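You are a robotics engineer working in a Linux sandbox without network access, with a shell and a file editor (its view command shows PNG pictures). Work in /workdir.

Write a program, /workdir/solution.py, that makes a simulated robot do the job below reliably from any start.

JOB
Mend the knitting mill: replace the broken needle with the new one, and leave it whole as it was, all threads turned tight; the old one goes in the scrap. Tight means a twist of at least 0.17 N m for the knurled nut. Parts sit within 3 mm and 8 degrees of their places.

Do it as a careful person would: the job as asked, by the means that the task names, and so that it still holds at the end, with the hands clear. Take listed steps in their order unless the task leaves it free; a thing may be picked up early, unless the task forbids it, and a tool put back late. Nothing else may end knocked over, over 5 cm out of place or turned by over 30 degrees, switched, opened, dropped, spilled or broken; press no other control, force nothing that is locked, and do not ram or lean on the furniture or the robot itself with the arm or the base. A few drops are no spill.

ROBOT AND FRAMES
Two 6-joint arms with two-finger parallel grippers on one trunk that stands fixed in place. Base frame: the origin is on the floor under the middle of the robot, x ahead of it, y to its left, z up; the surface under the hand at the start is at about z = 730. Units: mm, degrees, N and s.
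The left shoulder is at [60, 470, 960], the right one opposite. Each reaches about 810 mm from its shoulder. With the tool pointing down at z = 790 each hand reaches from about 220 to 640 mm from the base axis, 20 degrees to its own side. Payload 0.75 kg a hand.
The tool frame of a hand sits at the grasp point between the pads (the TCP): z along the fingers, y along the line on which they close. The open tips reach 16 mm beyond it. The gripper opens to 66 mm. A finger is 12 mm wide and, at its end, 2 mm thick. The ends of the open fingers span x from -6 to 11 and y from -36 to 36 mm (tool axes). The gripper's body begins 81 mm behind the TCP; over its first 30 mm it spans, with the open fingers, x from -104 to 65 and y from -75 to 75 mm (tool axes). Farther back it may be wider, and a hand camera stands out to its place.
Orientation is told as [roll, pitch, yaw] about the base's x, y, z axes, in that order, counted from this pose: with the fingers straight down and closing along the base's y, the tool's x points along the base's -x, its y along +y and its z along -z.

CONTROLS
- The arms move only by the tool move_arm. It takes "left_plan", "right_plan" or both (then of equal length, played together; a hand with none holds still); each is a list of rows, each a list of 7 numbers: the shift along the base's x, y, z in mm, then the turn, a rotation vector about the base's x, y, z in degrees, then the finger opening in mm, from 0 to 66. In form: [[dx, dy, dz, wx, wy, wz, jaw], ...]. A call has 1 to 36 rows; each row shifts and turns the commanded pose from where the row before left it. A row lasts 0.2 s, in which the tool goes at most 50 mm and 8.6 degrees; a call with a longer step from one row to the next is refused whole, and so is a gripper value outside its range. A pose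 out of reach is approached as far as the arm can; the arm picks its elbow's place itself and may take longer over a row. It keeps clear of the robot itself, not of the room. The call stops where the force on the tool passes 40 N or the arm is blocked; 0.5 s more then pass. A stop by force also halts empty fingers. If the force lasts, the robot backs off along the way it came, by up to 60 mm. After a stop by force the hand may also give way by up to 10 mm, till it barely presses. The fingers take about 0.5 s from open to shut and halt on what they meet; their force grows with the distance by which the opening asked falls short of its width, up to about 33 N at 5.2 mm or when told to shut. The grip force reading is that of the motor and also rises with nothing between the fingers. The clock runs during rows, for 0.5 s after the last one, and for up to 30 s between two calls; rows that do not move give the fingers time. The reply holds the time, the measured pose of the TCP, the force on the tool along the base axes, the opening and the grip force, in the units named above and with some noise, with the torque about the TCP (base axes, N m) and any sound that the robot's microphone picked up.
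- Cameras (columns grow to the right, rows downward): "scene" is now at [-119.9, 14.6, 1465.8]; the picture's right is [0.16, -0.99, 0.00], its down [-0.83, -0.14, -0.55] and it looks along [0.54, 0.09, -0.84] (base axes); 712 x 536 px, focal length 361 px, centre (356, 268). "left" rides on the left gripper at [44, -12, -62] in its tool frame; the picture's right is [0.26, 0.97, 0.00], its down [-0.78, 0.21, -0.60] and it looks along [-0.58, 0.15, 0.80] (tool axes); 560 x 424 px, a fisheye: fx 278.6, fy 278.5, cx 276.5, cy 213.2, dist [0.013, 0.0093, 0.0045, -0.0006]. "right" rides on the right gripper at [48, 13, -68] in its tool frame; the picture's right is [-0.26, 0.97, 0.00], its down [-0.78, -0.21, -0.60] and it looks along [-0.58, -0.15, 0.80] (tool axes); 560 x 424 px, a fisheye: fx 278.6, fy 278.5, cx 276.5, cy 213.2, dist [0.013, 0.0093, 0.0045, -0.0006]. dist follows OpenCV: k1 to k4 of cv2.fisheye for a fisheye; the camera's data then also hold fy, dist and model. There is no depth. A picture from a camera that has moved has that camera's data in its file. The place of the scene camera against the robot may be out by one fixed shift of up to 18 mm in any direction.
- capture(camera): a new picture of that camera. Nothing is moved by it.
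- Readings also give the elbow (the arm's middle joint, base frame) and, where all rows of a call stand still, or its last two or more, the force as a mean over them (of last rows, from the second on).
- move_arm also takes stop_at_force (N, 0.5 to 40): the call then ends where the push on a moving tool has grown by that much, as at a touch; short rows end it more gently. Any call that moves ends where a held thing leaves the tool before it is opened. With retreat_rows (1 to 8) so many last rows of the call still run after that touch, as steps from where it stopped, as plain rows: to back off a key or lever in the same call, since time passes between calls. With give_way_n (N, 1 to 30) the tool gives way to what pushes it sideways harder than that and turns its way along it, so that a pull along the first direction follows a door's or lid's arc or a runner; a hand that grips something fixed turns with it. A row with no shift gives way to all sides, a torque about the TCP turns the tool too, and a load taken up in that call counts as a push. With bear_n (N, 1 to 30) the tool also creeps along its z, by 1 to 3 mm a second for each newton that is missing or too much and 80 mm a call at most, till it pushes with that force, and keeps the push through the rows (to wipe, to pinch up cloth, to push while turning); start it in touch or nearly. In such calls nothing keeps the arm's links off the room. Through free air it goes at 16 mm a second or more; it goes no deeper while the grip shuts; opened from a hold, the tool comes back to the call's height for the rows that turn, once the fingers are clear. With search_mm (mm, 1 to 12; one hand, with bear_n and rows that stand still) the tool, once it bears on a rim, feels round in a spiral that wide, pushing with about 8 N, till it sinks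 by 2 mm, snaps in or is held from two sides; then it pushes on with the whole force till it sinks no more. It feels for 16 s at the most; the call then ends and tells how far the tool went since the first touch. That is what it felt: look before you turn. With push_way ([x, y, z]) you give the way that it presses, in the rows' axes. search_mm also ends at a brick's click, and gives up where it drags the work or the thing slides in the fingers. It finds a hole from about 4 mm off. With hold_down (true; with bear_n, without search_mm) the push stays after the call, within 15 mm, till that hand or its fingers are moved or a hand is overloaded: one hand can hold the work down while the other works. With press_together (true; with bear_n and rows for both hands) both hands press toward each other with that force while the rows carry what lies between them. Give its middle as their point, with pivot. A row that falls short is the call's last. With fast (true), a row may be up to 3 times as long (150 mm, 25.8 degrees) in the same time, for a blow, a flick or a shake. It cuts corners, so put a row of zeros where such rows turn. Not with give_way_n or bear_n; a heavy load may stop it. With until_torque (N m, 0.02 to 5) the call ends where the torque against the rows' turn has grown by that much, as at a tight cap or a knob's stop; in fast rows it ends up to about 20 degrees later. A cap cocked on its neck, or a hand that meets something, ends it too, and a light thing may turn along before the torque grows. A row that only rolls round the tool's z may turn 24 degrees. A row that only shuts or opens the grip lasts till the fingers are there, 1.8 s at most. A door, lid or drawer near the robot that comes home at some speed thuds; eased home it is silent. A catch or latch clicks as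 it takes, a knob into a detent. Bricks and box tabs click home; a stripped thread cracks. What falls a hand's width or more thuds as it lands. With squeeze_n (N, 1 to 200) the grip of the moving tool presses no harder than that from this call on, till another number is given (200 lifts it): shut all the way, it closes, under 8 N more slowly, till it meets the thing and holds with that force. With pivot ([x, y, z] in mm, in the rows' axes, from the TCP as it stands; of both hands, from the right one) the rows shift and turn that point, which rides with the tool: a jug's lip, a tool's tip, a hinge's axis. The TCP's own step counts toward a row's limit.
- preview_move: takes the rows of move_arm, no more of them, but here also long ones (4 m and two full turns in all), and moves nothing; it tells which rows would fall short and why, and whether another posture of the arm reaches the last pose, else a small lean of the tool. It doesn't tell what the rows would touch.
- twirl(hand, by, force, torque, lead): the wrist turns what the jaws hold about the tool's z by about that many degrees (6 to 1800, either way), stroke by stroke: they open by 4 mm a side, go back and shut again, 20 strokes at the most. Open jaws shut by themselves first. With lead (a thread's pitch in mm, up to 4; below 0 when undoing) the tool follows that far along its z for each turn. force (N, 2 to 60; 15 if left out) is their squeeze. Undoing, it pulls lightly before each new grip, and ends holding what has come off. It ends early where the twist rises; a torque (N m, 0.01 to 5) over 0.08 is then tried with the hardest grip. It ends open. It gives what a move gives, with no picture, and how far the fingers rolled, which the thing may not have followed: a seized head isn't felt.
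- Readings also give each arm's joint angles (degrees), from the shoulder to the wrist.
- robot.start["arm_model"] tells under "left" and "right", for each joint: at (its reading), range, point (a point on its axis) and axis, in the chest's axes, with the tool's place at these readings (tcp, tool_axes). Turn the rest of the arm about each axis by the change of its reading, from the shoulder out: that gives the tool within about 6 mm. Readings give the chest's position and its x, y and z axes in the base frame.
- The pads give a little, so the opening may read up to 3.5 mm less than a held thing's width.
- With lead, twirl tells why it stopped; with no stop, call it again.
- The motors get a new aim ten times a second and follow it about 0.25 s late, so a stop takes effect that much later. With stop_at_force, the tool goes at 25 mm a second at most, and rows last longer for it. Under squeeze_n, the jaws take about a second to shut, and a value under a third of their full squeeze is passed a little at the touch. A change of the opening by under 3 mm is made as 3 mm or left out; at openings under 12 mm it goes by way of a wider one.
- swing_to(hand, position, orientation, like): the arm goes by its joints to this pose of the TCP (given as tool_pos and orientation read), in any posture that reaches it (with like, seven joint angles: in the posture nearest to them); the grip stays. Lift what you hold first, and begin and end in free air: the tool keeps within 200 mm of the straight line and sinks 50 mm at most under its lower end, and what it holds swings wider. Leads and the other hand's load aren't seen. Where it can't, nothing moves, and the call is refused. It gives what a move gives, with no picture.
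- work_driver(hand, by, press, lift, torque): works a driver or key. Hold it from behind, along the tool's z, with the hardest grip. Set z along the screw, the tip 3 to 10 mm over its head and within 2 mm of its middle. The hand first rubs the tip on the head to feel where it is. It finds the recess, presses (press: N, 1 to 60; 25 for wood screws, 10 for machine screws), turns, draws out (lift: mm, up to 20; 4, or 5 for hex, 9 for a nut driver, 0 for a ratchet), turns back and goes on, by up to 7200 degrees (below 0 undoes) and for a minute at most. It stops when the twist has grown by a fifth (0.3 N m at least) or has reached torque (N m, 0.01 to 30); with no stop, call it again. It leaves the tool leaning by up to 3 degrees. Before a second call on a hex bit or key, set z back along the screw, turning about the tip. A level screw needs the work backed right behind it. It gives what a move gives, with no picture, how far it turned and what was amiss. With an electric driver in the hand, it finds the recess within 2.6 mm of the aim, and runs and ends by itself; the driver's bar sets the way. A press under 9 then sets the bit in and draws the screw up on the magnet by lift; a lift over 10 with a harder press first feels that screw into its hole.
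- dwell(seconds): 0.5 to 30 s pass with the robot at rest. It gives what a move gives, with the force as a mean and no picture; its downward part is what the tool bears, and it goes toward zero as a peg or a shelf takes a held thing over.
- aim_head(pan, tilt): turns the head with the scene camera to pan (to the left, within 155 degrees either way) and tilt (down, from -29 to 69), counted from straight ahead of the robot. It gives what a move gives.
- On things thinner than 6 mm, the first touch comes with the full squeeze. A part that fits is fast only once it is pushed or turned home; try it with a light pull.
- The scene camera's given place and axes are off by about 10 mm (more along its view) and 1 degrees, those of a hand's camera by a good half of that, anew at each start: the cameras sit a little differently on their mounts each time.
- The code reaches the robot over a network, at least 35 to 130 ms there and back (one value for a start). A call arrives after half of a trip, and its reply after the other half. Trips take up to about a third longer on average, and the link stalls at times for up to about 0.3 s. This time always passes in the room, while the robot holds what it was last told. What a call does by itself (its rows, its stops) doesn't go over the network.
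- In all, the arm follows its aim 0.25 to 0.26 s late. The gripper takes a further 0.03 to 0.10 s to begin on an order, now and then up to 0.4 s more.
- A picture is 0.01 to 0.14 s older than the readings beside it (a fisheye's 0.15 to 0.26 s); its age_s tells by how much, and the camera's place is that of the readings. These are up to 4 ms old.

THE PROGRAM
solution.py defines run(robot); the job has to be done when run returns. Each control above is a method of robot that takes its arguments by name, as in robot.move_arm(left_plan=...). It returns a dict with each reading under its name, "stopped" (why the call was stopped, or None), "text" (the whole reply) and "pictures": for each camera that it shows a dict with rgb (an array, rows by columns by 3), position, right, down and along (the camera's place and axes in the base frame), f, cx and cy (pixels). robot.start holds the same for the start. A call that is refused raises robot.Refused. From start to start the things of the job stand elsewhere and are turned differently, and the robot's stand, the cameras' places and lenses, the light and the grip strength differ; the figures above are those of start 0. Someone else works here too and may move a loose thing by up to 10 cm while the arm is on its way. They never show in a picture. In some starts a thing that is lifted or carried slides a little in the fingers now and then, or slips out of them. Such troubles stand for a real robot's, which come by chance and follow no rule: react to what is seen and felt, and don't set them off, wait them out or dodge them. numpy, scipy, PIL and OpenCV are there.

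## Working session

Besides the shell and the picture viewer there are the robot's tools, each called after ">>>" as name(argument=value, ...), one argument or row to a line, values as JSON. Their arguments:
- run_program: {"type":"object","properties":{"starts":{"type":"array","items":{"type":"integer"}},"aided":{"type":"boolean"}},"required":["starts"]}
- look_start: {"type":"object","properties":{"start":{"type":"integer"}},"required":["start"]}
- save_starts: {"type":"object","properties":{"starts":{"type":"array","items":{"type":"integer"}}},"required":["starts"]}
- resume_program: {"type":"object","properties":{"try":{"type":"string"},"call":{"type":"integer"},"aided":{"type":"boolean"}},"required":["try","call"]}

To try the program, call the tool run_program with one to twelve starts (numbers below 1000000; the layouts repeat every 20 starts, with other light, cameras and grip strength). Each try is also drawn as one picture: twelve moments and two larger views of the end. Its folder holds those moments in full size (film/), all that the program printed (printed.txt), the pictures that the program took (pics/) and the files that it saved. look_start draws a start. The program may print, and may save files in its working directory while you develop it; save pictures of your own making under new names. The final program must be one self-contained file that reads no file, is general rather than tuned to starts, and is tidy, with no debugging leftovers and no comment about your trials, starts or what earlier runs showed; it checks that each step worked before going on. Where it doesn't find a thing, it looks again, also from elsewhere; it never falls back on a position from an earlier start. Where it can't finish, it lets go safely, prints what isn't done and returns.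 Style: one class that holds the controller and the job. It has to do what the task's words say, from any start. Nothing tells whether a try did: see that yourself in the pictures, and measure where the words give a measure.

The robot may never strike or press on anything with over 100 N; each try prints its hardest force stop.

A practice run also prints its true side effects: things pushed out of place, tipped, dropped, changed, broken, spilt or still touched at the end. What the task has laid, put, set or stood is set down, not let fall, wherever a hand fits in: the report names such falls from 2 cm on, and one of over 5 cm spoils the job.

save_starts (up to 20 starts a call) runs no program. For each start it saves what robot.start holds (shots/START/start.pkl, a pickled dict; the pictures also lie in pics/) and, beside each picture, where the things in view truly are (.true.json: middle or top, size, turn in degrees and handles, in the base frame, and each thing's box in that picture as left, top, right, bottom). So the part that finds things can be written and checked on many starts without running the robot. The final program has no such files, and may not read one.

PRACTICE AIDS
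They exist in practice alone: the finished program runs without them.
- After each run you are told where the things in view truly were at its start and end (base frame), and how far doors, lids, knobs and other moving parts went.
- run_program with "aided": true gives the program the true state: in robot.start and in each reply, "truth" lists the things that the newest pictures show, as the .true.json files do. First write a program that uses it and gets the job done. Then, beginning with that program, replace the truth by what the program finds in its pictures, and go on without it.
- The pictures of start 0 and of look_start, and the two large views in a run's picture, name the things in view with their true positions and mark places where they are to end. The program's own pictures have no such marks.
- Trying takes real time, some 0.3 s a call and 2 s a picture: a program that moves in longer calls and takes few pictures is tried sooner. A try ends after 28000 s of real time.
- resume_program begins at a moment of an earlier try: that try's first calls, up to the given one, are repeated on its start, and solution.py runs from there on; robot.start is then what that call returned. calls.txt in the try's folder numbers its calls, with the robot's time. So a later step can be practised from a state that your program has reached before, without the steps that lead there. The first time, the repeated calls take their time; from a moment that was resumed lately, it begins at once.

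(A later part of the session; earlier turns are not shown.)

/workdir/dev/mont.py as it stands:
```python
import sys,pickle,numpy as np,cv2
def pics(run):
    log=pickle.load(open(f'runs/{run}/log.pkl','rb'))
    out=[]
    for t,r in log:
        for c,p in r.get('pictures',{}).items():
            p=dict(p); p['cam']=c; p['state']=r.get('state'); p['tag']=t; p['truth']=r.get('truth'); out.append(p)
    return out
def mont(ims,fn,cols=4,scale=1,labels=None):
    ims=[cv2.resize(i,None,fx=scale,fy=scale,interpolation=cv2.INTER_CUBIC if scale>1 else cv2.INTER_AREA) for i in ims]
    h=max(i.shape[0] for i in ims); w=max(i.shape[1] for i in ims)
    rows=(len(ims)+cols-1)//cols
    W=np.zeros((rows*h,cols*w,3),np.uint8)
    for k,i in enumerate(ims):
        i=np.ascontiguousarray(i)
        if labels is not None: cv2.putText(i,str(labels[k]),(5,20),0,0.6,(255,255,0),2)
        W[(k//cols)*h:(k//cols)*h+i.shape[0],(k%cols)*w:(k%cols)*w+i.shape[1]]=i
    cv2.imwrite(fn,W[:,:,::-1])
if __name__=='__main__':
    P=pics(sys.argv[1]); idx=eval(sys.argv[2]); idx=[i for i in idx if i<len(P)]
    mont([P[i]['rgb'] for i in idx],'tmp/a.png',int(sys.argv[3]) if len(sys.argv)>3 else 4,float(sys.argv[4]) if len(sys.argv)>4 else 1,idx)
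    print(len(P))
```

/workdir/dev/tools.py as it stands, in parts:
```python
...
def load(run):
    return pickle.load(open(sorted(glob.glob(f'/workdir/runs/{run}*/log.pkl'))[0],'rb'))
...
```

View /workdir/tmp/a.png

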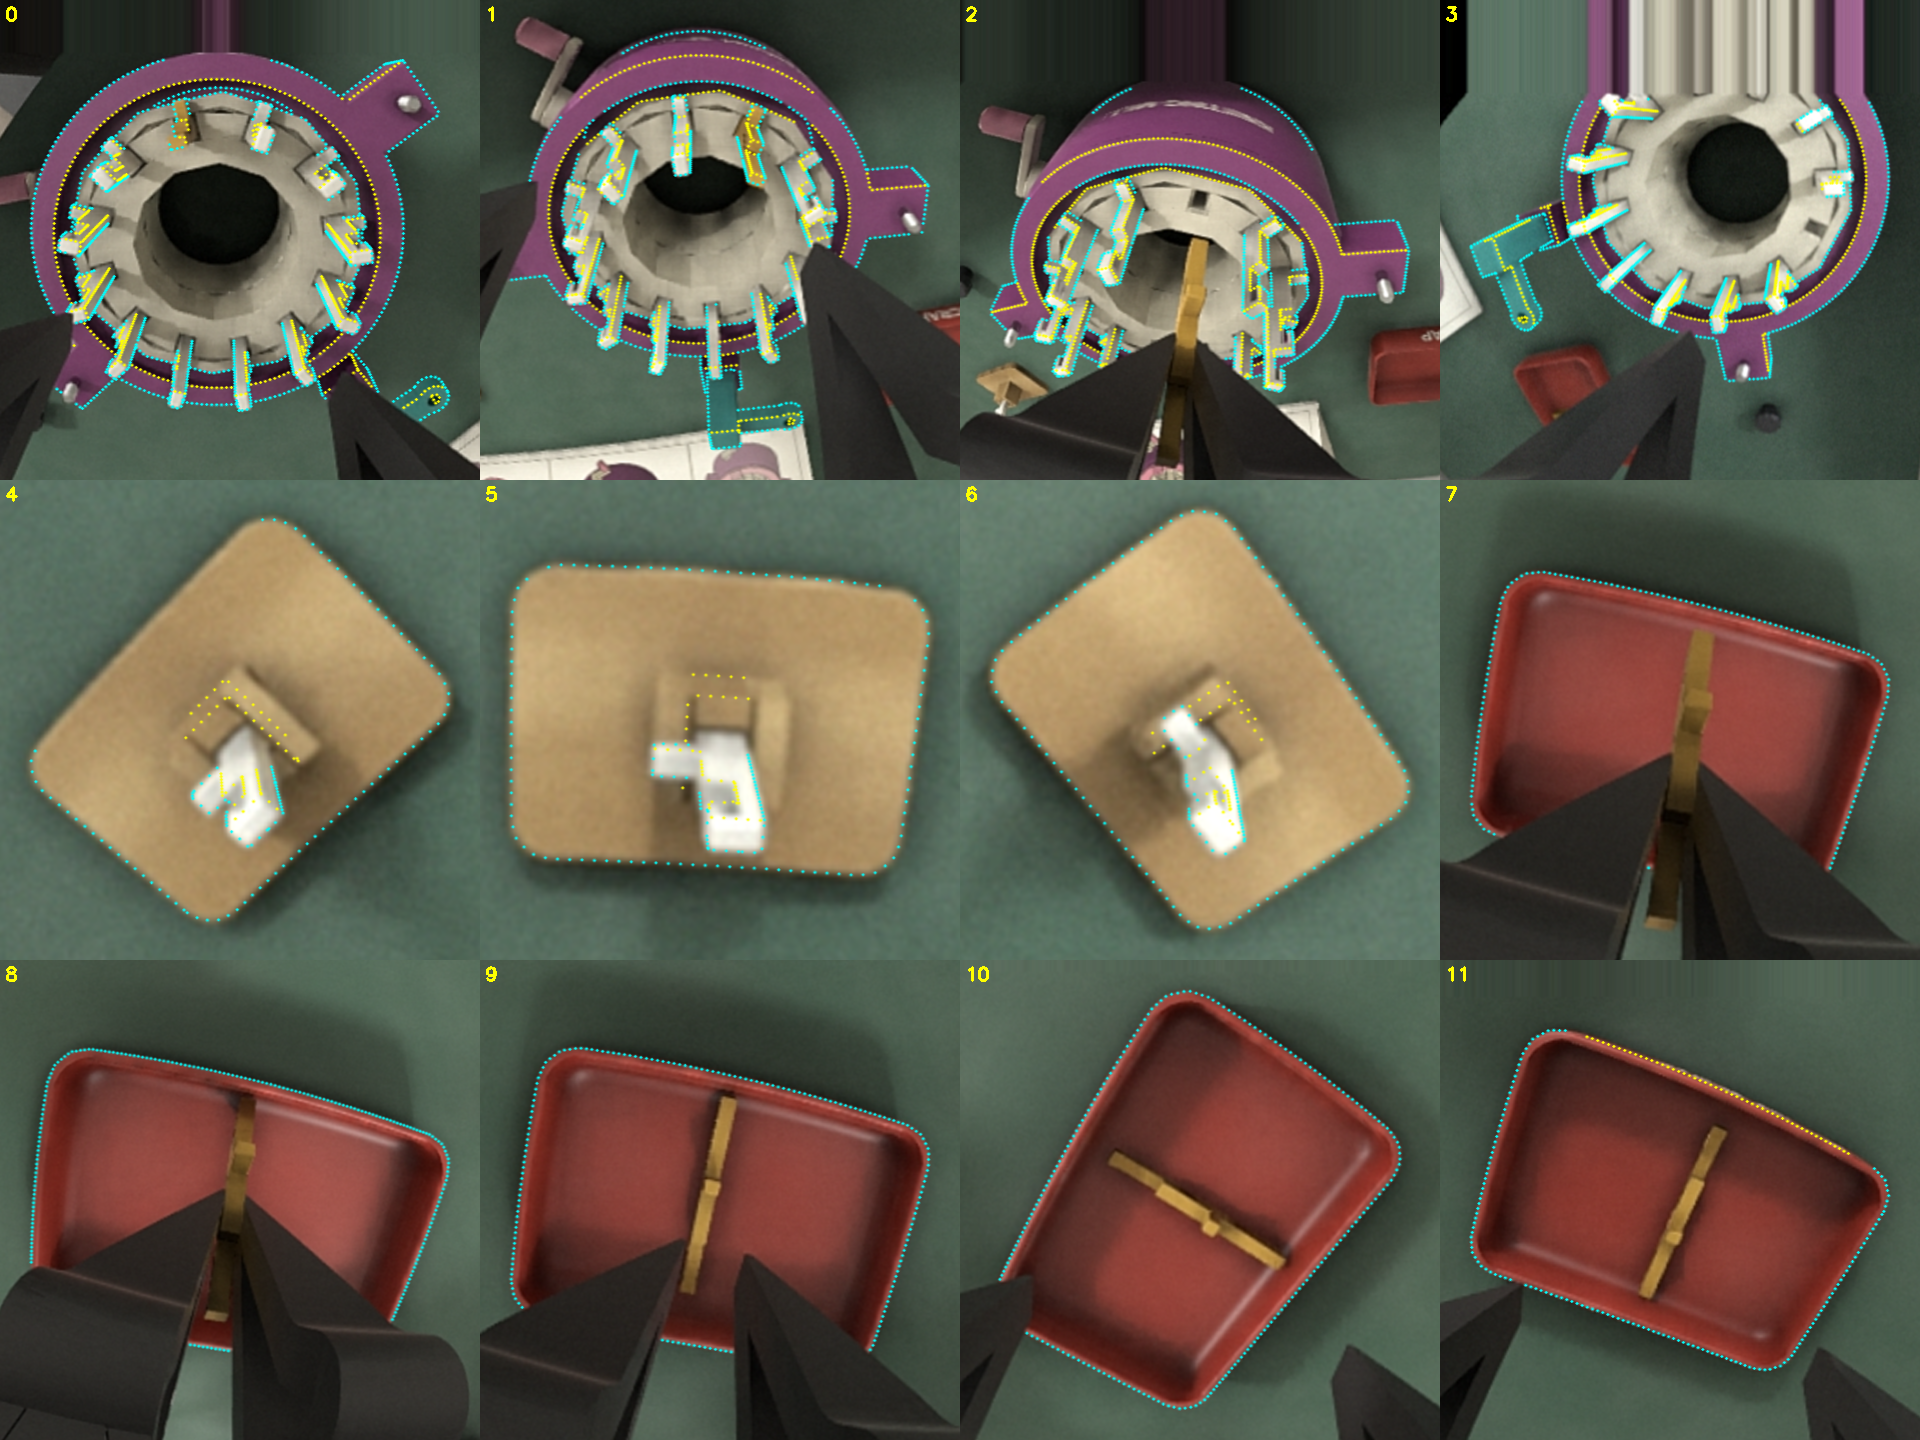

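```bash
cd /workdir && python - <<'E'
import sys; sys.path.insert(0,'dev')
from tools import *
for run in ('025','026'):
    log=load(run)
    for i,sh in enumerate(log['shots']):
        t=[(x['centre'],x['yaw']) for x in sh['truth'] if x['name']=='needle ring']
        if run=='026' or i>15: print(run,i,sh['n'],t,sh['before']['reply']['left_tool_pos'])
E
tail -3 runs/026*/calls.txt
```

```text
025 16 197 [([416.0, 416.0, 771.0], -41.0)] [418.2, 492.6, 787.0]
025 17 204 [([421.0, 419.0, 744.0], -41.0)] [423.3, 498.9, 803.1]
025 18 207 [([421.0, 419.0, 744.0], -41.0)] [315.7, 14.9, 921.0]
025 19 209 [([421.0, 419.0, 744.0], -41.0)] [263.5, 19.7, 919.2]
025 20 211 [([421.0, 419.0, 744.0], -41.0)] [319.1, 85.5, 926.3]
025 21 214 [([421.0, 419.0, 744.0], -41.0)] [291.4, 389.9, 1012.5]
025 22 216 [([421.0, 419.0, 744.0], -41.0)] [291.4, 389.9, 1012.5]
025 23 218 [([421.0, 419.0, 744.0], -41.0)] [291.3, 389.9, 1012.5]
026 0 221 [([425.0, 419.0, 744.0], -41.0)] [257.7, 63.3, 875.7]
026 1 233 [([425.0, 419.0, 744.0], -41.0)] [272.7, 52.2, 897.0]
026 2 236 [([425.0, 419.0, 744.0], -41.0)] [509.3, 189.7, 831.7]
026 3 240 [([425.0, 419.0, 744.0], -41.0)] [514.0, 192.4, 779.6]
026 4 244 [([425.0, 419.0, 744.0], -41.0)] [502.7, 192.6, 822.7]
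026 5 246 [([425.0, 419.0, 744.0], -41.0)] [514.6, 187.2, 843.8]
026 6 248 [([425.0, 419.0, 744.0], -41.0)] [517.5, 187.8, 843.6]
026 7 250 [([425.0, 419.0, 744.0], -41.0)] [271.8, 46.0, 930.0]
026 8 252 [([425.0, 419.0, 744.0], -41.0)] [271.9, 46.3, 927.4]
026 9 255 [([425.0, 419.0, 744.0], -41.0)] [289.9, 389.0, 1013.9]
026 10 257 [([425.0, 419.0, 744.0], -41.0)] [289.9, 389.0, 1013.9]
026 11 259 [([425.0, 419.0, 744.0], -41.0)] [289.9, 389.0, 1013.9]
026 12 261 [([425.0, 419.0, 744.0], -41.0)] [289.9, 389.0, 1013.9]
026 13 263 [([425.0, 419.0, 744.0], -41.0)] [289.9, 389.0, 1013.9]
261 544.0 s capture
262 547.7 s move_arm
263 547.8 s capture
```

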